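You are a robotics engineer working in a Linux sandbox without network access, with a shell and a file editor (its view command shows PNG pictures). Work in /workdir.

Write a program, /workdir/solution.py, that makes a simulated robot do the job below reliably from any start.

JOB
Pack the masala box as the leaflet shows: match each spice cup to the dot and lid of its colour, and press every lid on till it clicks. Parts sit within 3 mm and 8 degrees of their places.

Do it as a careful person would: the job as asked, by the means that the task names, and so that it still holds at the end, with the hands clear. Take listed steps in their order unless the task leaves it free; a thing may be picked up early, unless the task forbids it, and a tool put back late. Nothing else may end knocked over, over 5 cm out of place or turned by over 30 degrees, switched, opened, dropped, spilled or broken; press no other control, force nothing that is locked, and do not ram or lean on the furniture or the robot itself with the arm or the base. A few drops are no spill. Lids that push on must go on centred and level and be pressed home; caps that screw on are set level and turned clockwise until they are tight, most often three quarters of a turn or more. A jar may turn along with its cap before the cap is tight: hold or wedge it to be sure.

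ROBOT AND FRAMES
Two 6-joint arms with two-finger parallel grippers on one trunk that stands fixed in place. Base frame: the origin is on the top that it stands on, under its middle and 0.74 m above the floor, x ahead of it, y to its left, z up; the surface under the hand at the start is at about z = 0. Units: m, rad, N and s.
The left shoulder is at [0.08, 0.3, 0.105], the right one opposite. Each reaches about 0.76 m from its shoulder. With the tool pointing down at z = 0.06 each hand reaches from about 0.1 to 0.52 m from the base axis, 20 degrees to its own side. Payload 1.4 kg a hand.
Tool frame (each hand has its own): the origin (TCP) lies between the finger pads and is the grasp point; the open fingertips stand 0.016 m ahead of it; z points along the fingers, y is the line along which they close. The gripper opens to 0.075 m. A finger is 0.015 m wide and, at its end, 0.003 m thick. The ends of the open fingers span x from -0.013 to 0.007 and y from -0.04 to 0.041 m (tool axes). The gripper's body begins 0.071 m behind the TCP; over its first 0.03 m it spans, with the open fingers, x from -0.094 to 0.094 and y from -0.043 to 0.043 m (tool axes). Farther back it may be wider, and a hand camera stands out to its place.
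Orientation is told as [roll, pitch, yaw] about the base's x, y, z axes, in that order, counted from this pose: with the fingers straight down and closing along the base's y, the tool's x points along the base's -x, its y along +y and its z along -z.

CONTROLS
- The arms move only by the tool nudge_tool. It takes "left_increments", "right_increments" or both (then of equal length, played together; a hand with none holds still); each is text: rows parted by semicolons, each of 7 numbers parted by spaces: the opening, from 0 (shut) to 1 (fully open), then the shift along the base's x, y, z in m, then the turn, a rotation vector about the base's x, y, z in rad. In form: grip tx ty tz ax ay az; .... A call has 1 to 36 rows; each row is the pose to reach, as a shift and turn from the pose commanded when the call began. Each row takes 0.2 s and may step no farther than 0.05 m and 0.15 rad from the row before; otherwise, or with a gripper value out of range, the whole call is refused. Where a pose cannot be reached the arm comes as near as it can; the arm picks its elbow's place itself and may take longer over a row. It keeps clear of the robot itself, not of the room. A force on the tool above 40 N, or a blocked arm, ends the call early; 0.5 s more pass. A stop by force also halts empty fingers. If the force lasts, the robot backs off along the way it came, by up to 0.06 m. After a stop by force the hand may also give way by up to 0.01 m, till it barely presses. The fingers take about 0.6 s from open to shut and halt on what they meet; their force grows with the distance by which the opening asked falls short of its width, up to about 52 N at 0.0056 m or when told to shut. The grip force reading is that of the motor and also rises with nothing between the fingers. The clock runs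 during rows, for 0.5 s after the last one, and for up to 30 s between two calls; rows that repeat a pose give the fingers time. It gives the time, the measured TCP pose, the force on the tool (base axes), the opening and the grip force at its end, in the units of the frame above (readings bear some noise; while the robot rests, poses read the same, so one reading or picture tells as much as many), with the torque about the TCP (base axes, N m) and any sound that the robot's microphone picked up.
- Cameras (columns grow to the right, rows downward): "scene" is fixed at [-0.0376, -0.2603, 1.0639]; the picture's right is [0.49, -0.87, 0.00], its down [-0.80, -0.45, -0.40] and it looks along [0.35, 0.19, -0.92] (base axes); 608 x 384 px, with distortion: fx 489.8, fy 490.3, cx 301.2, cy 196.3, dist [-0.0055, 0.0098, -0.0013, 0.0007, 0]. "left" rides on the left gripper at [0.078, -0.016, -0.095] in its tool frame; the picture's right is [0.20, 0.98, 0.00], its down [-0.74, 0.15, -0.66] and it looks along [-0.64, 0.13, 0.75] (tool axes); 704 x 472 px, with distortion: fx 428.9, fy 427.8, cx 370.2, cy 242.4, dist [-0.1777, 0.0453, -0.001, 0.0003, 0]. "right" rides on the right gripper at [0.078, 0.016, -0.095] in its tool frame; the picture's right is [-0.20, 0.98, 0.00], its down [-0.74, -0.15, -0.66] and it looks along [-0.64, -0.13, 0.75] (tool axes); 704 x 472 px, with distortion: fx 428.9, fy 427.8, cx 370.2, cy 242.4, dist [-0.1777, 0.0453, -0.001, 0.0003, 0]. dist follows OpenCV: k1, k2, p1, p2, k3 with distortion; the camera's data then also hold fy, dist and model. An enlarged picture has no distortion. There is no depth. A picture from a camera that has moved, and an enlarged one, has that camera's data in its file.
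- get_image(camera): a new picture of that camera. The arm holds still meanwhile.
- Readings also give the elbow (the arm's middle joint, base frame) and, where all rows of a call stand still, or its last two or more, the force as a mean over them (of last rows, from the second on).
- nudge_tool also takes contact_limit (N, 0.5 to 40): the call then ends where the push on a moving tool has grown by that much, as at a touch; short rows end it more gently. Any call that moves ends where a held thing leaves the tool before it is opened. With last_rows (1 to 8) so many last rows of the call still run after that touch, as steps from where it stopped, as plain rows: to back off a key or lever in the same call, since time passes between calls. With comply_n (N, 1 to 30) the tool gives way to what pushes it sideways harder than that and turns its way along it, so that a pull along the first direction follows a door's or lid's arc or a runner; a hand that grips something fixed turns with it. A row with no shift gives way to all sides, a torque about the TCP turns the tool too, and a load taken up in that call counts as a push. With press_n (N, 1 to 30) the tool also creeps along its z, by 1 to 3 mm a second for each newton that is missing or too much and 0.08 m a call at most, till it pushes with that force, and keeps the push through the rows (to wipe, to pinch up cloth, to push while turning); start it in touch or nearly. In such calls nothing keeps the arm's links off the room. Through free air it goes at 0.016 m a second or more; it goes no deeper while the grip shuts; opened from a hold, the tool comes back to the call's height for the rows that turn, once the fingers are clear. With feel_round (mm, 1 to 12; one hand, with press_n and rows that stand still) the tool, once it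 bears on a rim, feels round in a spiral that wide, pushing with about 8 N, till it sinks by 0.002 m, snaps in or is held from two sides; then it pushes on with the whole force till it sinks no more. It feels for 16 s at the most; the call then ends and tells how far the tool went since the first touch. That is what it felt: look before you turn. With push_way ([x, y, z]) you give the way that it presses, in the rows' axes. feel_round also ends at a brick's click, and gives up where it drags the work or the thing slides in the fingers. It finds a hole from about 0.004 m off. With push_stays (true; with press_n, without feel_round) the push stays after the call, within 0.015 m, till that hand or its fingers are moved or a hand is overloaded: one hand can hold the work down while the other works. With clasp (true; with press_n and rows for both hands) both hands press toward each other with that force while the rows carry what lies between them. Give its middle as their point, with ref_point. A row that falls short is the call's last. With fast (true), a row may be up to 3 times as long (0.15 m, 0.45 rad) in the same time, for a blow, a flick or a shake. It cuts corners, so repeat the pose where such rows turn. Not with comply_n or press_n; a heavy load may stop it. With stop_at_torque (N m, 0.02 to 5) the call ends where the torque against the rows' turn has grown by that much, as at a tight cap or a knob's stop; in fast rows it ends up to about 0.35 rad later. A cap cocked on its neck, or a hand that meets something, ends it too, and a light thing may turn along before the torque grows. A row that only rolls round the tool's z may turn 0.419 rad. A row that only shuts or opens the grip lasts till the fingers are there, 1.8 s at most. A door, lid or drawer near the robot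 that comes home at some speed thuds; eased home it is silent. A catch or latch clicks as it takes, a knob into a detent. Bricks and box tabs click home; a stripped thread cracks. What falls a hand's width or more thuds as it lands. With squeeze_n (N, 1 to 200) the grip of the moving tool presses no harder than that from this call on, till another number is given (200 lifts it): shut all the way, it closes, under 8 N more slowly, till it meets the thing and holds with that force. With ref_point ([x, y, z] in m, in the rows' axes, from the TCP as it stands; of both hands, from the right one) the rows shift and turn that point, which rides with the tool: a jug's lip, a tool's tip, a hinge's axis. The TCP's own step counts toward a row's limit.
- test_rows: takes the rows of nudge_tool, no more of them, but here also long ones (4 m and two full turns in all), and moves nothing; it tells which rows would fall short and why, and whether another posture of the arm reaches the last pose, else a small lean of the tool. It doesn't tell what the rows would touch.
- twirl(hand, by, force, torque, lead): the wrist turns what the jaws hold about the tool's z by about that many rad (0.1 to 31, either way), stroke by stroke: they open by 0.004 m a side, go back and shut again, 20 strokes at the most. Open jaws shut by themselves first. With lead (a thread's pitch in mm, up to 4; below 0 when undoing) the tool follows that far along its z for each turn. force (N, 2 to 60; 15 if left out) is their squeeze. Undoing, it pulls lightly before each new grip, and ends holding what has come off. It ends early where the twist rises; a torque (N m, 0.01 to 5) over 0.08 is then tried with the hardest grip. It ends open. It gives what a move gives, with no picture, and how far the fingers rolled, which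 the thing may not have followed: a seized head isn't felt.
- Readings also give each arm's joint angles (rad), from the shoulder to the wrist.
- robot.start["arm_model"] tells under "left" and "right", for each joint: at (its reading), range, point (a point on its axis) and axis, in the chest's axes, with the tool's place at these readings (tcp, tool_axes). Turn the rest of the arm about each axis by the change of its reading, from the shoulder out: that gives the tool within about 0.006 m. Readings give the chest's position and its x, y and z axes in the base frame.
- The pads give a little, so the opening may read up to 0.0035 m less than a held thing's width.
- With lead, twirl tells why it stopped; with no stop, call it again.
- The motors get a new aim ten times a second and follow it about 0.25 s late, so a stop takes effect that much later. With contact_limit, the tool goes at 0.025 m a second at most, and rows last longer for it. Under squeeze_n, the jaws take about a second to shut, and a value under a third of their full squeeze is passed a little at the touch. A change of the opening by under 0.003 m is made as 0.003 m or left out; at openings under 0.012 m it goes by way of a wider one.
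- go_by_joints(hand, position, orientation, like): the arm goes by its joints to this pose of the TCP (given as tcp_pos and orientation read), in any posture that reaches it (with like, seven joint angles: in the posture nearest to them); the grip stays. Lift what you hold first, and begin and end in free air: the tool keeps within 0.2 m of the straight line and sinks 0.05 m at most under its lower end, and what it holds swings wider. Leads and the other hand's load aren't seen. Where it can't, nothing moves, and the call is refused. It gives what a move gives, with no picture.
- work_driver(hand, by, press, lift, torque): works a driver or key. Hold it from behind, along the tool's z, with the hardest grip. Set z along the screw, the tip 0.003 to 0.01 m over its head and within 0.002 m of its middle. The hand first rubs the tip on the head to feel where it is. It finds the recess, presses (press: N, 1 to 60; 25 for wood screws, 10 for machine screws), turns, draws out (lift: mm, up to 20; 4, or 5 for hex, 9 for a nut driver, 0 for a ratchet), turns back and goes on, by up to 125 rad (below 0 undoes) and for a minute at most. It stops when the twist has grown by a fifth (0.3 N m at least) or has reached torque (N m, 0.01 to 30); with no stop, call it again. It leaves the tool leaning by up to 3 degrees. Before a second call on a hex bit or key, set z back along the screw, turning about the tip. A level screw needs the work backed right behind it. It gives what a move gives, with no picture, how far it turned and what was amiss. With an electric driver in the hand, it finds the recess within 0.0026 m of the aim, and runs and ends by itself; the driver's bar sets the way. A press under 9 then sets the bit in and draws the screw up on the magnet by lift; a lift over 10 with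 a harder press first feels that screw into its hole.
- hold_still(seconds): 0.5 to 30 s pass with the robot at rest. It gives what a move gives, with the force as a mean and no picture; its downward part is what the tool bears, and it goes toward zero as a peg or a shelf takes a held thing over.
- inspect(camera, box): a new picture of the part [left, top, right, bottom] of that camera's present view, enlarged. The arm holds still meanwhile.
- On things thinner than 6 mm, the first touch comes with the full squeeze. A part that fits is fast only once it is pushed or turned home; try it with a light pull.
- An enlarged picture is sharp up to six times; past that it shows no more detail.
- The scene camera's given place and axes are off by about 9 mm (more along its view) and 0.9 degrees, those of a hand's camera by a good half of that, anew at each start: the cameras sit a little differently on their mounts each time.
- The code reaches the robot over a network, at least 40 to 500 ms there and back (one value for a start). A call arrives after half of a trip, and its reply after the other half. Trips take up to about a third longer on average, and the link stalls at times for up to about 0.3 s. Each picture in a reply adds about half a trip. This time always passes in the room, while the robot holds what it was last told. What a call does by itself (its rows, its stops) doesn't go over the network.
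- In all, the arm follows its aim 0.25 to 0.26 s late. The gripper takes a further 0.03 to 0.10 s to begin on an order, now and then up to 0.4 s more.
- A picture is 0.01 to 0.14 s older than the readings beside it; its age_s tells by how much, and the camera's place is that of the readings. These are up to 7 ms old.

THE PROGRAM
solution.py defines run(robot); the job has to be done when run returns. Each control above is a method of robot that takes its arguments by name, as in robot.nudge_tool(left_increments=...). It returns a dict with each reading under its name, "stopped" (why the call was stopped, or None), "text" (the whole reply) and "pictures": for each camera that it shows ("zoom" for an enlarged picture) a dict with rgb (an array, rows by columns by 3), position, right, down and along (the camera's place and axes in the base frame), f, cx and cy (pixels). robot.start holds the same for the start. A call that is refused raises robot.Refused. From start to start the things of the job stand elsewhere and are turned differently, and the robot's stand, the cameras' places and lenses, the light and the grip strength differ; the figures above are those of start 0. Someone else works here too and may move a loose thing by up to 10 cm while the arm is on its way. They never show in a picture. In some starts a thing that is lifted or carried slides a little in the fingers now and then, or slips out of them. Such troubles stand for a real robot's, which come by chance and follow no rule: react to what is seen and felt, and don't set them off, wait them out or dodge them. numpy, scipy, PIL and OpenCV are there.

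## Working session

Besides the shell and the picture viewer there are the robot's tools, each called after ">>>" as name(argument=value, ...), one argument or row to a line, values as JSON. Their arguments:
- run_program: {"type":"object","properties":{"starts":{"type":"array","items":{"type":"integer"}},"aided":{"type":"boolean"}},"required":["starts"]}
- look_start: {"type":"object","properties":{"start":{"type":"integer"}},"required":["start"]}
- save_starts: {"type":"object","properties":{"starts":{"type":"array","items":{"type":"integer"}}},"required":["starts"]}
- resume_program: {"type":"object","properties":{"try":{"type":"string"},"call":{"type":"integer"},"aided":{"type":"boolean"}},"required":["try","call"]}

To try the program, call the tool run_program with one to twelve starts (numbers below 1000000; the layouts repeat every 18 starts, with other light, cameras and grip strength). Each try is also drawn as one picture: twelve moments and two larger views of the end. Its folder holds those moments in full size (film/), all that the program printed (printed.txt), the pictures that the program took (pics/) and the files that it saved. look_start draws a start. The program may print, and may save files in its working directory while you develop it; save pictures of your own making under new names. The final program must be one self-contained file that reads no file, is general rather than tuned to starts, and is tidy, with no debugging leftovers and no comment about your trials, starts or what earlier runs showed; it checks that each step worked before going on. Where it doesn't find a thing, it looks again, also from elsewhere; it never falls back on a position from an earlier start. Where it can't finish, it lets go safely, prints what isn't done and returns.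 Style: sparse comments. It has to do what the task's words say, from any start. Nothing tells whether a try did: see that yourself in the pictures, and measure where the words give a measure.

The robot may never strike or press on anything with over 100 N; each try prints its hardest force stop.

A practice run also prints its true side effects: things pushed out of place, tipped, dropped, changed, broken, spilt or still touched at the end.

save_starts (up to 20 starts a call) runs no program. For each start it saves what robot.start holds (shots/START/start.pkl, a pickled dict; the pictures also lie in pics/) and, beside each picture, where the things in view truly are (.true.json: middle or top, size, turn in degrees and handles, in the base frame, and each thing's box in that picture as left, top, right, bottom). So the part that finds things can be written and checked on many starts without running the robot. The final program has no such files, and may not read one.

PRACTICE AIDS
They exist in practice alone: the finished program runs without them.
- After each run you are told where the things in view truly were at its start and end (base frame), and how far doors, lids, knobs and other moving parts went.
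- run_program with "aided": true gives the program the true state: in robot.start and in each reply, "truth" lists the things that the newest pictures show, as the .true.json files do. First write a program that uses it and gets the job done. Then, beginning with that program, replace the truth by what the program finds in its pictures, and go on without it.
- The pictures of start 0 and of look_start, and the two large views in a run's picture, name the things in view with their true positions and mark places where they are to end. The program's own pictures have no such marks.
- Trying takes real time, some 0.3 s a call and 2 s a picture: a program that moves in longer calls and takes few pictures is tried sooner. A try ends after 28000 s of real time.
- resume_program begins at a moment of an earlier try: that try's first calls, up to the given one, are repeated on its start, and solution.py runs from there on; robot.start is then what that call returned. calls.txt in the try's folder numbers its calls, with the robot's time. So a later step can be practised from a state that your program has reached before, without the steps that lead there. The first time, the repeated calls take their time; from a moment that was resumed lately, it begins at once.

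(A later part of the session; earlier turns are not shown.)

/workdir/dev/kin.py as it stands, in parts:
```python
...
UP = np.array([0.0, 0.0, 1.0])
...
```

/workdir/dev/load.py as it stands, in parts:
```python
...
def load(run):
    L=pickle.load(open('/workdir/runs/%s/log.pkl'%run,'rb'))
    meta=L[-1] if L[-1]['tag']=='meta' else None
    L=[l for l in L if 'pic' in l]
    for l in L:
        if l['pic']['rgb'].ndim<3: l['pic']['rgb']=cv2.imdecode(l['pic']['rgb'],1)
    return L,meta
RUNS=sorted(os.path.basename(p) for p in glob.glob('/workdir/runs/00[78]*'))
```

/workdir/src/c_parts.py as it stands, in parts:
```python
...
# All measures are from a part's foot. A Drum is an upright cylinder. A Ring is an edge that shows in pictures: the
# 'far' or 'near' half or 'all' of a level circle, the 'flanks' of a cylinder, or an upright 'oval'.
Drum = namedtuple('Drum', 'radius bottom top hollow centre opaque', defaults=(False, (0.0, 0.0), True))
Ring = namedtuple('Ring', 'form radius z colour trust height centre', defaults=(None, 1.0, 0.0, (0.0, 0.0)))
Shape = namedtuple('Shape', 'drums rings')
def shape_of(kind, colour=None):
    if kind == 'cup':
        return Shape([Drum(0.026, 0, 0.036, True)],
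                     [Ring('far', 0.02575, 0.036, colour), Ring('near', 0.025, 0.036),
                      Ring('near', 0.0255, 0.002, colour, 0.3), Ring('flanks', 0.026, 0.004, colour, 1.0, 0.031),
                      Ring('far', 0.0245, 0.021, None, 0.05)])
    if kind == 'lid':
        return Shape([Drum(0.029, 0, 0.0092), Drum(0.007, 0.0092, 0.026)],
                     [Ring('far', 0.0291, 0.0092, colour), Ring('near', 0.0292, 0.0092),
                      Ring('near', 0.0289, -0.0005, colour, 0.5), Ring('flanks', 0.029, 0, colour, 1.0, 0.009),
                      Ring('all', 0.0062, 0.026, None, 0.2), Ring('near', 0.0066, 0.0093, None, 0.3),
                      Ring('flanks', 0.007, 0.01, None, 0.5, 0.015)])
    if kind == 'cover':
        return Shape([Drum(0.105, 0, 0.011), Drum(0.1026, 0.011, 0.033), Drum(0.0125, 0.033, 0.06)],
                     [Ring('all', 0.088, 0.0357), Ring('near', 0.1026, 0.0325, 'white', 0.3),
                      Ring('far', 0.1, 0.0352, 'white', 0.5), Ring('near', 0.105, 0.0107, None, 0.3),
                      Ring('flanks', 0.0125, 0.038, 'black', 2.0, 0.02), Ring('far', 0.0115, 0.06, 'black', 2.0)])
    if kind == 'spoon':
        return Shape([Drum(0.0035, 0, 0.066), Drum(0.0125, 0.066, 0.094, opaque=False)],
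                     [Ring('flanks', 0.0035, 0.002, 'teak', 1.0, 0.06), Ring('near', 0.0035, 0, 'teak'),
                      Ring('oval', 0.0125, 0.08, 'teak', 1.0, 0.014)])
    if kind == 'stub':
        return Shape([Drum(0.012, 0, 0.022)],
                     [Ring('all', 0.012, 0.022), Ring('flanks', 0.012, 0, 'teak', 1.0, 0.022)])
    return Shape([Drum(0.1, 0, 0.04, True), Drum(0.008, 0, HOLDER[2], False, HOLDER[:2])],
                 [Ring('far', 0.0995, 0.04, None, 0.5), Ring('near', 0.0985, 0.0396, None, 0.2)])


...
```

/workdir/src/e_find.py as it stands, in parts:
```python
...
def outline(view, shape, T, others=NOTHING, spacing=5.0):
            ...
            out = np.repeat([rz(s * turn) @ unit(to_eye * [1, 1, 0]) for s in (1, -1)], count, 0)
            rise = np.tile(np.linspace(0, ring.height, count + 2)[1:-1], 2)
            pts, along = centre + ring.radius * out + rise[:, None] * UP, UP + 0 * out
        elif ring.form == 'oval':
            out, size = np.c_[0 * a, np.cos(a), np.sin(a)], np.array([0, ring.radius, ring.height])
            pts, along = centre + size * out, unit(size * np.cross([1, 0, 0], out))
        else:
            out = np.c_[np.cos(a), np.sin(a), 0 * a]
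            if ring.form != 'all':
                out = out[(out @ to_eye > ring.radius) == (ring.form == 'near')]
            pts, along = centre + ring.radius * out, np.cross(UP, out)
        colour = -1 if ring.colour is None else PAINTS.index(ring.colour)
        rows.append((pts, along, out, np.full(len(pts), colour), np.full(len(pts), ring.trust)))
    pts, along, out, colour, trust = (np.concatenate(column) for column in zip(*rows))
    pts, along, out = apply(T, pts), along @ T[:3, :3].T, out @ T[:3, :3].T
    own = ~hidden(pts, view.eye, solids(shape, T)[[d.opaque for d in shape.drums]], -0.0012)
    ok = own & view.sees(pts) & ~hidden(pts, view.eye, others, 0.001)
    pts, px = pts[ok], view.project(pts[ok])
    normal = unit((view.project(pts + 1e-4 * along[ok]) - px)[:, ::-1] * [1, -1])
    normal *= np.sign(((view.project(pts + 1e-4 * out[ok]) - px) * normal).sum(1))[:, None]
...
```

```bash
cd /workdir && cat dev/e4.py dev/evalset.py dev/ev3.py dev/lab.py dev/load.py dev/tl.py dev/explib.py dev/mk.sh; ls runs runs/008* | head -60
```

```text
FINGER=np.array([[0.016,-0.004,0.003],[0,-0.020,0.006],[-0.012,-0.030,0.008],[-0.032,-0.052,0.017],[-0.048,-0.096,0.027]])
def hull(w):
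    P=[[x,s*(w/2+t*k),z] for z,xb,t in FINGER for x in (0.007,xb) for s in (1,-1) for k in (0,1)]
    return np.array(P+[[0.095,0,-0.11],[0.084,0,-0.094],[-0.12,0,-0.15],[-0.13,0,-0.2]])
H=hull(0.075)
def wristco(h,T):
    R=T[:3,:3]@DOWN; w=T[:3,3]-R@HAND-[0.06,0.3*SIDE[h],0]
    az=np.arctan2(w[1],w[0]); e=Rotation.from_matrix(rz(-az)@R).as_euler('ZYX')
    return np.r_[np.hypot(*w[:2]),az,w[2],e]
def fromco(h,c):
    R=rz(c[1]+c[3])@ry(c[4])@rx(c[5])
    return pose(R@DOWN,[0.06+c[0]*np.cos(c[1]),0.3*SIDE[h]+c[0]*np.sin(c[1]),c[2]]+R@HAND)
def run(robot):
    e=Exp(robot); cmd={}; J=[]
    X0={'left':pose(rot([-0.5992,-0.4877,1.3036]),[0.078,-0.016,-0.095]),'right':pose(rot([-0.5148,-0.6326,1.69]),[0.078,0.016,-0.095])}
    seen={}
    def note(r):
        for t in r.get('truth') or []: seen[(t['name'],tuple(t['centre']))]=t
    note(robot.start)
    sp=[t for t in seen.values() if t['name']=='spice spoon']
    s0=robot.start['pictures']['scene']['position']
    BOX={}
    box=np.array(BOXES[min(BOXES,key=lambda k:min(np.abs(np.array(k)-t['centre'][:2]).sum() for t in seen.values() if t['name']=='masala box lid'))])
    def ok(h,T,zmin):
        P=apply(T,H)
        return margin(h,T)>0.06 and P[:,2].min()>zmin and (P[:,0]-0.52*np.minimum(P[:,2],0.27)).max()<box[0]+0.09 and P[:,0].min()>0.12
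    def travel(h,T):
        qa,qb=ik(h,cmd[h]),ik(h,T)
        a,b=wristco(h,cmd[h]),wristco(h,T)
        for f in (lambda u:fromco(h,a+(b-a)*u),lambda u:fk(h,qa+(qb-qa)*u)):
            if min(margin(h,f(u)) for u in np.linspace(0,1,9)[1:])>0.01: break
        S=[f(u) for u in np.linspace(0,1,11)]
        n=int(np.ceil(max(max(np.linalg.norm(p[:3,3]-q[:3,3])/0.045,np.linalg.norm(rotvec(p[:3,:3]@q[:3,:3].T))/0.14) for p,q in zip(S,S[1:]))*10))
        n=min(max(n,1),36); C=cmd[h]
        R=[[1,*(f(k/n)[:3,3]-C[:3,3]),*rotvec(f(k/n)[:3,:3]@C[:3,:3].T)] for k in range(1,n+1)]
        e.r=robot.nudge_tool(**{h+'_increments':'; '.join(' '.join('%.5f'%x for x in r) for r in R)})
        ex=[l for l in e.r['text'].split('\n') if not l.startswith(('left_','right_','chest','clock')) and 'joints allow' not in l]
        if ex or e.r['stopped']: print('  !',e.r['stopped'],ex)
        cmd[h]=T; r1=e.r; e.r=robot.hold_still(seconds=0.5)
        J.append((h,ik(h,f((n-1)/n)),qb,ik(h,read_pose(r1,h)),ik(h,read_pose(e.r,h)),read_q(e.r,h),e.r[h+'_ft_force']))
    def aim(h,target,dist,slant,zmin,spin=None):
        ray=X0[h][:3,:3]@unit([0,-0.17,1]); out=[]
        az=np.arctan2(target[1]-0.3*SIDE[h],target[0]-0.06); q0=ik(h,cmd[h])
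        for yaw in np.arange(-1.75,1.8,0.25):
            for p in np.arange(-0.4,0.7,0.1):
              for roll in (0,0.2,-0.2):
               for k in (1,0.85,1.15,1.4):
                R=tool_axes(az+yaw,p)@rx(roll); a=R@ray
                T=pose(R,target-a*dist*k-R@X0[h][:3,3])
                if ok(h,T,zmin): out.append((abs(np.arccos(-a[2])-slant)+abs(k-1)+0.3*abs(roll)+(0.05*np.abs(ik(h,T)-q0).max() if spin is None else abs(yaw-spin)*0.5),len(out),T,np.arccos(-a[2]),k))
        if not out: print('no view',h,target); return False
        c,_,T,sl,k=min(out)
        travel(h,T); return True
    for h in SIDE:
        T=e.T(h); p=T[:3,3]; az=np.arctan2(p[1]-0.3*SIDE[h],p[0]-0.06)
        T=pose(tool_axes(az,0.2),p+[0,0,0.04]); 
        e.r=robot.go_by_joints(hand=h,position=list(T[:3,3]),orientation=list(Rotation.from_matrix(T[:3,:3]@DOWN).as_euler('xyz'))); cmd[h]=T
    def park(h): travel(h,pose(tool_axes(0.7*SIDE[h],0.15),[0.26,0.47*SIDE[h],0.17]))
    park('left')
    for h in ['right','left']:
        for dx,dy in [(-0.17,-0.3),(0.02,-0.3),(-0.17,-0.08),(-0.17,0.12),(0.02,0.15),(0.02,0.33),(-0.17,0.33)]:
            t=box+[dx,dy,0.02]
            if (t[1]>0)==(h=='left') and aim(h,t,0.33,0.45,0.125): e.snap(h,'survey')
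        for spin in (-1.2,0,1.2):
            if aim(h,box+[0,0,0.02],0.22,0.6,0.09,spin): e.snap(h,'box')
        for l in e.log: note(l)
        mine=[t for t in seen.values() if (t['centre'][1]>0)==(h=='left') and t['name'] not in('masala box','spice parts board')]
        mine.sort(key=lambda t:-t['tilt']-20*('salt' in t['name'] or 'must' in t['name'] or 'box' in t['name'] or 'spoon' in t['name']))
        for t in sorted(mine[:5],key=lambda t:t['centre'][1]):
            if aim(h,np.array(t['centre']),0.2 if 'box' not in t['name'] else 0.25,0.7,0.115 if h=='right' else 0.085): e.snap(h,'near '+t['name'])
        park(h)
    e.log.append(dict(tag='meta',J=J,box=box,things=list(seen.values())))
    for l in e.log:
        if 'pic' in l: l['pic']=dict(l['pic'],rgb=cv2.imencode('.png',l['pic']['rgb'])[1])
    e.save()
exec(open('/workdir/dev/lab.py').read())
MT=pickle.load(open('/workdir/tmp/mounts.pkl','rb')); PO={(d['run'],d['i']):d for d in pickle.load(open('/workdir/tmp/poses.pkl','rb'))}
P2={(d[0],d[1]):d for d in pickle.load(open('/workdir/tmp/poses2.pkl','rb'))}
P3=pickle.load(open('/workdir/tmp/poses3.pkl','rb'))
def views(r):
    L,m,o=things(r); V=[]
    for i,l in enumerate(L):
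        v=View(l['pic']); v.raw=v.T; v.good=P2[r,i][3]<0.6 and P2[r,i][4]>=3; v.T=P3[r,i]; v.mask_fingers(MT[r,l['hand']],0.075); v.hand=l['hand']; v.tag=l['tag']; v.l=l; V.append(v)
    for h in SIDE:
        g=find_grey([v for v in V if v.hand==h],(0.04,0.11))
        for v in V:
            if v.hand==h: classify(v,g)
    return V,shift(*m['box'][:2],0.012),o
PAL=np.array([(230,200,0),(220,0,0),(0,170,0),(255,255,255),(0,0,0),(0,0,255),(255,120,0),(120,60,0),(150,120,140)],float)
def paint(v):
    o=v.odds; s=o.sum(0)[...,None]; im=np.einsum('khw,kc->hwc',o,PAL)/np.maximum(s,1)+np.maximum(1-s,0)*[0,200,200]
    return (im*(1-0.5*v.hand_mask[...,None])).astype(np.uint8)
def draw(im,v,shape,T,c=(255,0,255),k=1,o=(0,0),others=NOTHING):
    for p in outline(v,shape,T,others)[1]: cv2.circle(im,tuple(np.round((p-o)*k+(k-1)/2).astype(int)),1,c,-1)
exec(open('/workdir/dev/evalset.py').read())
from multiprocessing import Pool
def one(r):
    cv2.setNumThreads(1); V,B,o=views(r); R=[]; ims=[]; lo,hi=B[:2,3]+[-0.32,-0.55],B[:2,3]+[0.2,0.55]; S=solids(shape_of('box'),B)
    for i,v in enumerate(V):
        if v.tag=='box' or norm(v.eye-B[:3,3])>0.7: continue
        for k,sp,ma in (('cover',cover_spots,match_cover),('spoon',spoon_spots,match_spoon)):
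            t=o[k,None]
            for p in sp(v,lo,hi):
                if norm(p[:2]-B[:2,3])<0.11 or norm(p-v.eye)>0.5: continue
                f=ma(v,p,S); e=apply(f.T,[0,0,t['size'][2]/2])-t['centre']; R.append((k,r,i,v.tag[:10],norm(e)<0.025,f.quality,f.seen,f.proof,e*1e3,np.degrees(tilt(f.T))-t['tilt'],np.degrees(np.arctan2(f.T[1,0],f.T[0,0]))))
                if norm(e)<0.025 and k[:3] in v.tag.replace('masala','cover'):
                    c=v.project(apply(f.T,[0,0,0.04])).astype(int); w=85 if k=='spoon' else 190; q=np.clip(c-w,0,[704-2*w,472-2*w]); z=180/w
                    im=cv2.resize(v.rgb[q[1]:q[1]+2*w,q[0]:q[0]+2*w],None,fx=z,fy=z,interpolation=cv2.INTER_CUBIC); draw(im,v,shape_of(k) if k=='cover' else joined(shape_of(k),shape_of('stub')),f.T,k=z,o=q); ims.append((k,im))
    st=pickle.load(open('/workdir/shots/%s/start.pkl'%r.split('start')[1],'rb'))
    return R,ims
O=Pool(2).map(one,RUNS); R=sum([o[0] for o in O],[]); sheet([im for k,im in sorted(sum([o[1] for o in O],[]),key=lambda a:a[0])],5,'m')
for k in ('cover','spoon'):
    for r in RUNS: print(k,r[4:],' '.join('%s%d:q%.2f s%.1f p%.2f e%.0f'%('*' if x[3][0]=='n' else '',x[2],*x[5:8],norm(x[8]))+(' y%.0f'%x[10] if k=='spoon' else '')+' |' for x in R if x[:2]==(k,r) and x[4]),'FALSE',np.round(max([(x[7],x[5]) for x in R if x[:2]==(k,r) and not x[4]],default=0),2))
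for i in range(18):
    st=pickle.load(open('/workdir/shots/%d/start.pkl'%i,'rb')); s=''
    for c,p in st['pictures'].items():
        v=View(p)
        if c!='scene': v.mask_fingers(MOUNT[c],OPEN)
        classify(v,find_grey([v],(0.04,0.11))); n,T=find_box(v,np.array([0.15,-0.5]),np.array([0.65,0.5])); s+=' | %s %.1f %s %.0f'%(c,n,T[:2,3].round(2),np.degrees(np.arctan2(T[1,0],T[0,0])))
    print(i,s)
# camera pose of every picture from the upright things and the box dots
exec(open('/workdir/dev/load.py').read())
for f in sorted(glob.glob('/workdir/src/[a-f]_*.py')): exec(compile(open(f).read(),f,'exec'))
NAME=dict(turmeric='yellow',chilli='red',fennel='green',salt='white',mustard='black',cumin='blue',coriander='orange')
def things(run):
    st=int(run.split('start')[1]); out={}
    L,m=load(run); lids=[]
    for t in m['things']:
        n=t['name']
        if n.endswith(' cup'): out['cup',NAME[n.split()[0]]]=t
        elif n=='masala box lid': out['cover',None]=t
        elif n=='spice spoon': out['spoon',None]=t
    full=max([l['truth'] for l in L],key=lambda T:sum(t['name']=='spice cup lid' for t in T))
    lids=[t for t in full if t['name']=='spice cup lid']
    if len(lids)<7:
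        import functools
        al=[t for t in m['things'] if t['name']=='spice cup lid']; key=lambda t:tuple(t['centre']); before=set()
        for l in L+[{'truth':json.load(open(f))} for f in []]:
            s=[key(t) for t in l['truth'] if t['name']=='spice cup lid']
            before|={(a,b) for i,a in enumerate(s) for b in s[i+1:]}
        lids=sorted(al,key=lambda t:sum((key(o),key(t)) in before for o in al)-sum((key(t),key(o)) in before for o in al))
        print(run,'sorted lids',len(lids))
    for c,t in zip(COLOURS,lids): out['lid',c]=t
    return L,m,out
exec(open('/workdir/dev/tl.py').read())
def load(run):
    L=pickle.load(open('/workdir/runs/%s/log.pkl'%run,'rb'))
    meta=L[-1] if L[-1]['tag']=='meta' else None
    L=[l for l in L if 'pic' in l]
    for l in L:
        if l['pic']['rgb'].ndim<3: l['pic']['rgb']=cv2.imdecode(l['pic']['rgb'],1)
    return L,meta
RUNS=sorted(os.path.basename(p) for p in glob.glob('/workdir/runs/00[78]*'))
import sys,os,pickle,glob,json
exec(open('/workdir/dev/kin.py').read()); exec(open('/workdir/dev/cam.py').read())
from scipy.optimize import least_squares
np.set_printoptions(precision=4,suppress=True,linewidth=170)
def sheet(ims,cols,name,scale=1.0):
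    ims=[cv2.resize(np.ascontiguousarray(i[...,::-1]),None,fx=scale,fy=scale,interpolation=cv2.INTER_AREA if scale<1 else cv2.INTER_CUBIC) for i in ims]
    h=max(i.shape[0] for i in ims);w=max(i.shape[1] for i in ims)
    rows=(len(ims)+cols-1)//cols
    S=np.zeros((rows*h,cols*w,3),np.uint8)
    for k,i in enumerate(ims):
        S[k//cols*h:k//cols*h+i.shape[0],k%cols*w:k%cols*w+i.shape[1]]=i
    cv2.imwrite('/workdir/tmp/'+name+'.png',S)
import pickle, time
class Exp:
    def __init__(s, robot):
        s.robot=robot; s.r=robot.start; s.grip={'left':1,'right':1}; s.log=[]
    def T(s,h): return read_pose(s.r,h)
    def go(s,h,T,grip=None,step=0.035,hold=0,**kw):
        if grip is not None: s.grip[h]=grip
        A=s.T(h); d=T[:3,3]-A[:3,3]; v=rotvec(T[:3,:3]@A[:3,:3].T)
        n=int(min(36-hold,max(1,np.ceil(np.linalg.norm(d)/step),np.ceil(np.linalg.norm(v)/0.12))))
        R=[[s.grip[h],*(d*k/n),*(v*k/n)] for k in range(1,n+1)]
        R+=[R[-1]]*hold
        s.r=s.robot.nudge_tool(**{h+'_increments':'; '.join(' '.join('%.5f'%x for x in r) for r in R)},**kw)
        ex=[l for l in s.r['text'].split('\n') if not l.startswith(('left_','right_','chest','clock')) and 'joints allow' not in l]
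        if ex or s.r['stopped']: print('  !',s.r['stopped'],ex)
        return s.r
    def rel(s,h,d,**kw):
        T=s.T(h).copy(); T[:3,3]+=d
        return s.go(h,T,**kw)
    def snap(s,h,tag='',box=None):
        r=s.robot.get_image(camera=h) if box is None else s.robot.inspect(camera=h,box=box)
        p=r['pictures'][h if box is None else 'zoom']
        s.log.append(dict(tag=tag,hand=h,pic=p,box=box,r={k:v for k,v in s.r.items() if k not in('pictures',)},truth=r.get('truth')))
        return p
    def save(s):
        pickle.dump(s.log,open('log.pkl','wb'))
    def X(s,h):
        return inv(read_pose(s.robot.start,h))@View(s.robot.start['pictures'][h]).T
    def look(s,h,target,yaw,pitch,dist,roll=0):
        X=s.X(h); R=tool_axes(yaw,pitch)@rx(roll)
        along=R@X[:3,2]
        if True:
            a=R@unit(np.array([0,0,0.04])-X[:3,3]); along=a
        cam=np.array(target)-along*dist
        T=pose(R,cam-R@X[:3,3])
        print('look',h,np.round(T[:3,3],3),'cam',np.round(cam,3),'margin %.2f'%margin(h,T))
        return T
    def zoom(s,h,target,size,tag):
        p=s.snap(h,tag+'_full')
        v=View(p); c=v.project(np.array(target)); d=apply(inv(v.T),target)[2]
        w=size/d*v.f[0]/2; hh=w*472/704
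        b=[max(0,c[0]-w),max(0,c[1]-hh),min(704,c[0]+w),min(472,c[1]+hh)]
        s.snap(h,tag,box=[int(x) for x in b])
#!/bin/bash
cd /workdir/dev; cat kin.py cam.py explib.py "$@" > ../solution.py
runs:
002_start6
003_start6
004_start9
005_start8
006_start12
007_start0
007_start11
008_start10
008_start13
008_start15
008_start2
008_start3
008_start4
008_start5
008_start8

runs/008_start10:
calls.txt
film
film.png
log.pkl
pics
printed.txt
solution.py

runs/008_start13:
calls.txt
film
film.png
log.pkl
pics
printed.txt
solution.py

runs/008_start15:
calls.txt
film
film.png
log.pkl
pics
printed.txt
solution.py

runs/008_start2:
calls.txt
film
film.png
log.pkl
pics
printed.txt
solution.py

runs/008_start3:
calls.txt
film
film.png
log.pkl
pics
printed.txt
```

View /workdir/start0/pics/000_scene.png

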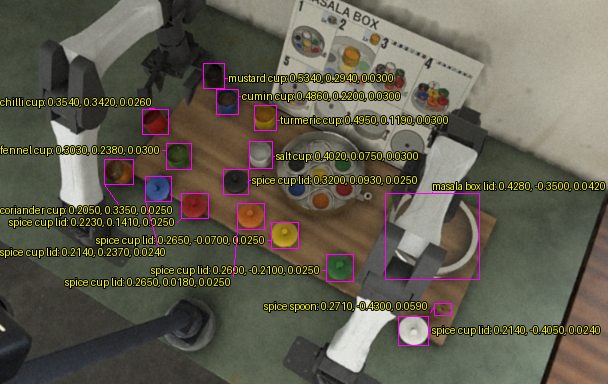

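```bash
cd /workdir && python - <<'E'
import re
s=open('src/c_parts.py').read()
a=s.index("    if kind == 'cover':"); b=s.index("    if kind == 'spoon':")
s=s[:a]+"""    if kind == 'cover':
        return Shape([Drum(0.103, 0, 0.011), Drum(0.0995, 0.011, 0.0335), Drum(0.0135, 0.0335, 0.0595)],
                     [Ring('hole', 0.0856, 0.0341, 'white'), Ring('near', 0.0995, 0.0293, None, 0.2),
                      Ring('far', 0.0972, 0.0342, 'white', 0.5), Ring('near', 0.10275, 0.0105, None, 0.3),
                      Ring('flanks', 0.0135, 0.037, 'black', 2.0, 0.02), Ring('far', 0.012, 0.0593, 'black', 2.0)])
"""+s[b:]
s=s.replace("""        return Shape([Drum(0.012, 0, 0.022)],
                     [Ring('all', 0.012, 0.022), Ring('flanks', 0.012, 0, 'teak', 1.0, 0.022)])""","""        return Shape([Drum(0.0135, 0, 0.0235)],
                     [Ring('far', 0.0135, 0.0237, 'teak'), Ring('near', 0.0135, 0.0237), Ring('near', 0.0135, 0.0005, 'teak'),
                      Ring('near', 0.0057, 0.0233), Ring('flanks', 0.0135, 0, 'teak', 1.0, 0.023)])""")
s=s.replace("""the
# 'far' or 'near' half or 'all' of a level circle, the 'flanks' of a cylinder, or an upright 'oval'.""","""the
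# 'far' or 'near' half or 'all' of a level circle, a 'hole', the 'flanks' of a cylinder, or an upright 'oval'.""")
open('src/c_parts.py','w').write(s)
s=open('src/e_find.py').read()
s=s.replace("""            if ring.form != 'all':
                out = out[(out @ to_eye > ring.radius) == (ring.form == 'near')]
            pts, along = centre + ring.radius * out, np.cross(UP, out)
""","""            if ring.form in ('near', 'far'):
                out = out[(out @ to_eye > ring.radius) == (ring.form == 'near')]
            pts, along, out = centre + ring.radius * out, np.cross(UP, out), -out if ring.form == 'hole' else out
""")
open('src/e_find.py','w').write(s)
E
time python dev/ev3.py 2>&1 | head -20 | cut -c1-330
```

```text
cover start0 0:q0.65 s0.5 p1.93 e1 | 1:q0.65 s0.9 p3.09 e1 | 2:q0.46 s0.5 p1.42 e2 | *6:q0.60 s0.6 p2.21 e2 | *7:q0.34 s0.4 p0.23 e5 | *7:q0.19 s0.4 p-0.35 e21 | *8:q0.60 s0.7 p2.27 e1 | *9:q0.57 s0.6 p2.13 e1 | FALSE [-0.22  0.12]
cover start11 *8:q0.55 s0.9 p2.58 e2 | *9:q0.58 s0.5 p1.56 e1 | FALSE [2.54 0.63]
cover start10 0:q0.41 s0.5 p1.14 e2 | 1:q0.63 s0.7 p2.41 e2 | *9:q0.47 s0.9 p2.16 e1 | *10:q0.23 s0.5 p-0.23 e12 | FALSE [-0.35  0.13]
cover start13 0:q0.41 s0.5 p1.23 e1 | 1:q0.64 s0.9 p3.27 e1 | *9:q0.50 s0.9 p2.22 e2 | FALSE [-0.32  0.21]
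cover start15 0:q0.55 s0.6 p1.62 e1 | 1:q0.69 s0.7 p2.61 e2 | *8:q0.62 s0.9 p2.84 e1 | *9:q0.60 s0.7 p2.42 e1 | *9:q0.21 s0.7 p-0.37 e23 | FALSE [-0.12  0.22]
cover start2 0:q0.69 s0.9 p3.05 e1 | *5:q0.62 s0.5 p1.98 e2 | *6:q0.67 s0.8 p2.92 e1 | FALSE [0.05 0.29]
cover start3 0:q0.58 s0.7 p2.39 e1 | 1:q0.65 s0.9 p3.26 e0 | *6:q0.62 s0.8 p2.87 e1 | *7:q0.55 s0.5 p1.48 e1 | *8:q0.62 s0.4 p1.13 e1 | FALSE [-0.45  0.09]
cover start4 0:q0.32 s0.5 p0.31 e11 | 1:q0.58 s0.9 p2.84 e1 | *6:q0.59 s0.9 p2.71 e1 | *7:q0.61 s0.6 p2.27 e1 | *8:q0.58 s1.0 p3.28 e1 | FALSE [-0.19  0.23]
cover start5 0:q0.66 s0.3 p1.01 e4 | 1:q0.62 s0.9 p2.83 e1 | *7:q0.71 s0.4 p1.65 e5 | *8:q0.65 s0.3 p1.24 e3 | *9:q0.62 s0.8 p2.76 e1 | *10:q0.51 s0.7 p1.91 e1 | FALSE [-0.27  0.24]
cover start8 0:q0.60 s0.7 p2.61 e0 | 1:q0.70 s0.9 p2.97 e1 | *6:q0.63 s0.9 p3.02 e1 | FALSE [-0.55  0.16]
spoon start0 0:q0.41 s1.0 p0.22 e2 y-1 | 0:q0.17 s1.0 p-0.27 e21 y43 | *6:q0.37 s1.0 p0.14 e2 y1 | *7:q0.45 s0.9 p0.30 e1 y40 | *8:q0.51 s0.9 p0.39 e1 y9 | FALSE [0. 0.]
spoon start11 0:q0.39 s1.0 p0.19 e2 y7 | *9:q0.40 s1.0 p0.21 e3 y2 | *10:q0.45 s1.0 p0.31 e4 y-7 | FALSE [-0.12  0.19]
spoon start10 0:q0.37 s1.0 p0.14 e4 y9 | *9:q0.31 s1.0 p0.02 e2 y11 | *10:q0.40 s0.7 p0.15 e2 y23 | FALSE [-0.04  0.13]
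spoon start13 0:q0.39 s1.0 p0.17 e1 y9 | *8:q0.35 s1.0 p0.10 e3 y-0 | FALSE [0. 0.]
spoon start15 0:q0.44 s1.0 p0.28 e1 y8 | *9:q0.43 s1.0 p0.28 e3 y-2 | FALSE [0. 0.]
spoon start2 0:q0.36 s1.0 p0.11 e1 y1 | *5:q0.41 s1.0 p0.22 e2 y-0 | FALSE [-0.04  0.26]
spoon start3 0:q0.42 s1.0 p0.24 e2 y-10 | 2:q0.00 s0.0 p0.00 e5 y-68 | *7:q0.48 s0.7 p0.28 e3 y25 | *8:q0.38 s1.0 p0.17 e2 y9 | *9:q0.49 s0.8 p0.33 e1 y15 | *9:q0.49 s0.8 p0.33 e1 y15 | FALSE [-0.01  0.28]
spoon start4 0:q0.38 s1.0 p0.16 e1 y-5 | 0:q0.21 s1.0 p-0.18 e15 y0 | 2:q0.48 s0.6 p0.25 e1 y22 | *7:q0.38 s1.0 p0.17 e2 y-3 | *8:q0.40 s1.0 p0.19 e1 y4 | FALSE [-0.09  0.22]
spoon start5 0:q0.47 s0.9 p0.32 e1 y7 | 1:q0.58 s0.2 p0.13 e0 y-45 | 2:q0.00 s0.0 p0.00 e9 y-90 | *7:q0.50 s0.7 p0.31 e2 y-7 | *8:q0.41 s1.0 p0.23 e2 y-4 | *9:q0.25 s0.6 p-0.06 e14 y45 | FALSE [-0.1   0.18]
spoon start8 0:q0.39 s1.0 p0.19 e2 y-4 | 1:q0.54 s0.8 p0.41 e1 y-4 | *5:q0.44 s1.0 p0.28 e1 y-5 | *6:q0.52 s0.8 p0.36 e1 y-4 | *7:q0.35 s1.0 p0.10 e1 y-4 | FALSE [-0.05  0.19]
real	0m45.950s
user	1m10.862s
sys	0m2.237s
```

```bash
cd /workdir && cat dev/arm4.py && sed -n 1,40p dev/arm3.py | cut -c1-260 && python - <<'E'
exec(open('/workdir/dev/load.py').read())
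J=sum([load(r)[1]['J'] for r in RUNS],[])
d=np.array([j[2]-j[1] for j in J]); e=np.array([j[4]-j[2] for j in J]); q=np.array([j[2] for j in J])
for k in range(6):
    m=abs(d[:,k])>0.01
    A=np.c_[np.sign(d[m,k]),np.ones(m.sum())]; x=np.linalg.lstsq(A,e[m,k],rcond=None)[0]
    print(k,m.sum(),x*1e3,'res',(e[m,k]-A@x).std()*1e3, 'all',e[:,k].std()*1e3)
E
df -h /workdir | tail -1; du -sh runs
```

```text
exec(open('/workdir/dev/lab.py').read())
D=pickle.load(open('/workdir/tmp/arm.pkl','rb')); out={}; E=[]
for r,h,X,d in D:
    def cal(d): return least_squares(lambda x:np.concatenate([o['W']@between(Model(h,x).tool(o['tcp'])@X,o['T']) for o in d]+[(x-Model.MEAN)/Model.SPREAD]),Model.MEAN,x_scale=0.01,loss='soft_l1',f_scale=2).x
    M=Model(h,cal(d)); Mb=Model(h,cal([o for o in d if o['tag']=='box'])); L,m=load(r); e=[]
    for i,l in enumerate(L):
        if l['hand']==h:
            q=ik(h,read_pose(l['r'],h)); out[r,i]=M.tool(q)@X; e.append(between(M.tool(q),Mb.tool(q)))
            assert abs(M.joints(M.tool(q))-q).max()<1e-4
    E.append(abs(np.array(e)).max(0)*1e3)
print(np.array(E).round(1).T)
pickle.dump(out,open('/workdir/tmp/poses3.pkl','wb'))
exec(open('/workdir/dev/lab.py').read())
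D=pickle.load(open('/workdir/tmp/arm.pkl','rb'))
def levers(q):
    a1=q[1]; a2=a1+q[2]-np.pi/2; a3=a2+q[3]-np.pi/2
    l1=UPPER*np.sin(a1); l2=0.245*np.cos(a2)+0.06*np.sin(a2); l3=-0.15*np.sin(a3)
    return l1,l2,l3,a1,a2,a3
def feats(h,q,X,qp):
    T=fk(h,q); C=T@X; s=SIDE[h]; F={}
    Jq=[between(C,fk(h,q+1e-6*e)@X)/1e-6 for e in np.eye(6)]
    for j in range(6): F['off%d'%j]=Jq[j]
    Bp=shift(0.06,0.3*s,0)
    for j,e in enumerate(np.eye(6)*1e-6):
        F['hand%d'%j]=between(C,T@pose(rot(e[:3]),e[3:])@X)/1e-6*(s if j in(0,2,4) else 1)
        F['base%d'%j]=between(C,Bp@pose(rot(e[:3]),e[3:])@inv(Bp)@C)/1e-6*(s if j in(0,2,4) else 1)
    l1,l2,l3,a1,a2,a3=levers(q)
    F['sag1']=Jq[1]*(1.3*l1+l2+0.7*l3); F['sag2']=Jq[2]*(l2+0.7*l3); F['sag3']=Jq[3]*l3; F['sag4']=Jq[4]*0.1*np.sin(q[4]-np.pi/2)
    for j in range(6): F['scale%d'%j]=Jq[j]*(q[j]-[0,0.5,1.3,1.3,1.57,0][j]); F['lash%d'%j]=Jq[j]*np.sign(q[j]-qp[j]); F['quad%d'%j]=Jq[j]*(q[j]-[0,0.5,1.3,1.3,1.57,0][j])**2
    R0=rz(-s*q[0]); F['len1']=np.r_[0,0,0,R0@ry(a1)@UP]; F['len2']=np.r_[0,0,0,R0@ry(a2)@[1,0,0]]; F['len3']=np.r_[0,0,0,R0@ry(a3)@UP]; F['rad']=np.r_[0,0,0,R0[:,0]]; F['side']=np.r_[0,0,0,s*R0[:,1]]
    ax=R0[:,0]*s; F['twist']=np.r_[ax,np.cross(ax,C[:3,3]-[0.06,0.3*s,0.105])]
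    return C,F
S=[]
for r,h,X,d in D:
    x0=np.zeros(6)
    x0=least_squares(lambda x:np.concatenate([o['W']@between(fk(h,o['tcp']+x)@X,o['T']) for o in d]),x0,loss='soft_l1').x
    L,m=load(r); A=[];y=[]
    for o in d:
        qp=ik(h,read_pose(L[o['i']-1]['r'],h)) if o['i'] else o['tcp']
        C,F=feats(h,o['tcp']+x0,X,qp+x0); names=list(F); J=np.array(list(F.values())).T
        A.append(o['W']@J); y.append(o['W']@(between(C,o['T'])+J[:,:6]*0@x0+np.array([F['off%d'%j] for j in range(6)]).T@x0))
    S.append((np.vstack(A),np.concatenate(y)))
def em(sel,show=True):
    ix=[names.index(n) for n in sel]; mu=np.zeros(len(ix)); var=np.array([0.1**2 if n.startswith('sag') else 0.01**2 for n in sel]); s2=1.; w=[np.ones(len(y)) for A,y in S]
    for it in range(600):
        M=[];V=[];e=[];P=1e-9;b=0
        for (A,y),ww in zip(S,w):
            A=A[:,ix]; H=A.T@(A*ww[:,None])/s2; C=np.linalg.inv(H+np.diag(1/var)); g=A.T@(ww*y)/s2
            m=C@(g+mu/var); M.append(m); V.append(np.diag(C)); r=y-A@m; e.append((ww*r*r).sum()+np.trace(C@H)*s2); ww[:]=5/(4+r*r/s2)
            P=P+H-H@C@H; b=b+g-H@C@g
        Cm=np.linalg.inv(P+np.diag([1/(0.2**2 if n.startswith('sag') else 0.03**2) for n in sel])); mu=Cm@b
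        M=np.array(M); var=np.maximum(((M-mu)**2+V).mean(0),1e-10); s2=sum(e)/sum(len(y) for A,y in S)
0 223 [-0.4659 -0.1955] res 3.6112331552421026 all 3.4793625717260586
1 204 [-2.5871 -0.9807] res 4.202585353289225 all 4.786847011663196
2 225 [-2.3774  1.2164] res 6.379740621070499 all 6.925548941389319
3 156 [-4.2959 -0.0201] res 5.933122757862585 all 6.339569805572195
4 152 [-4.4504  0.0092] res 2.4761684002842426 all 4.607197882253074
5 224 [-4.9802 -0.4373] res 4.1398006636097096 all 6.322702408442754
/dev/vda        252G  2.0G   80G   3% /
390M	runs
```

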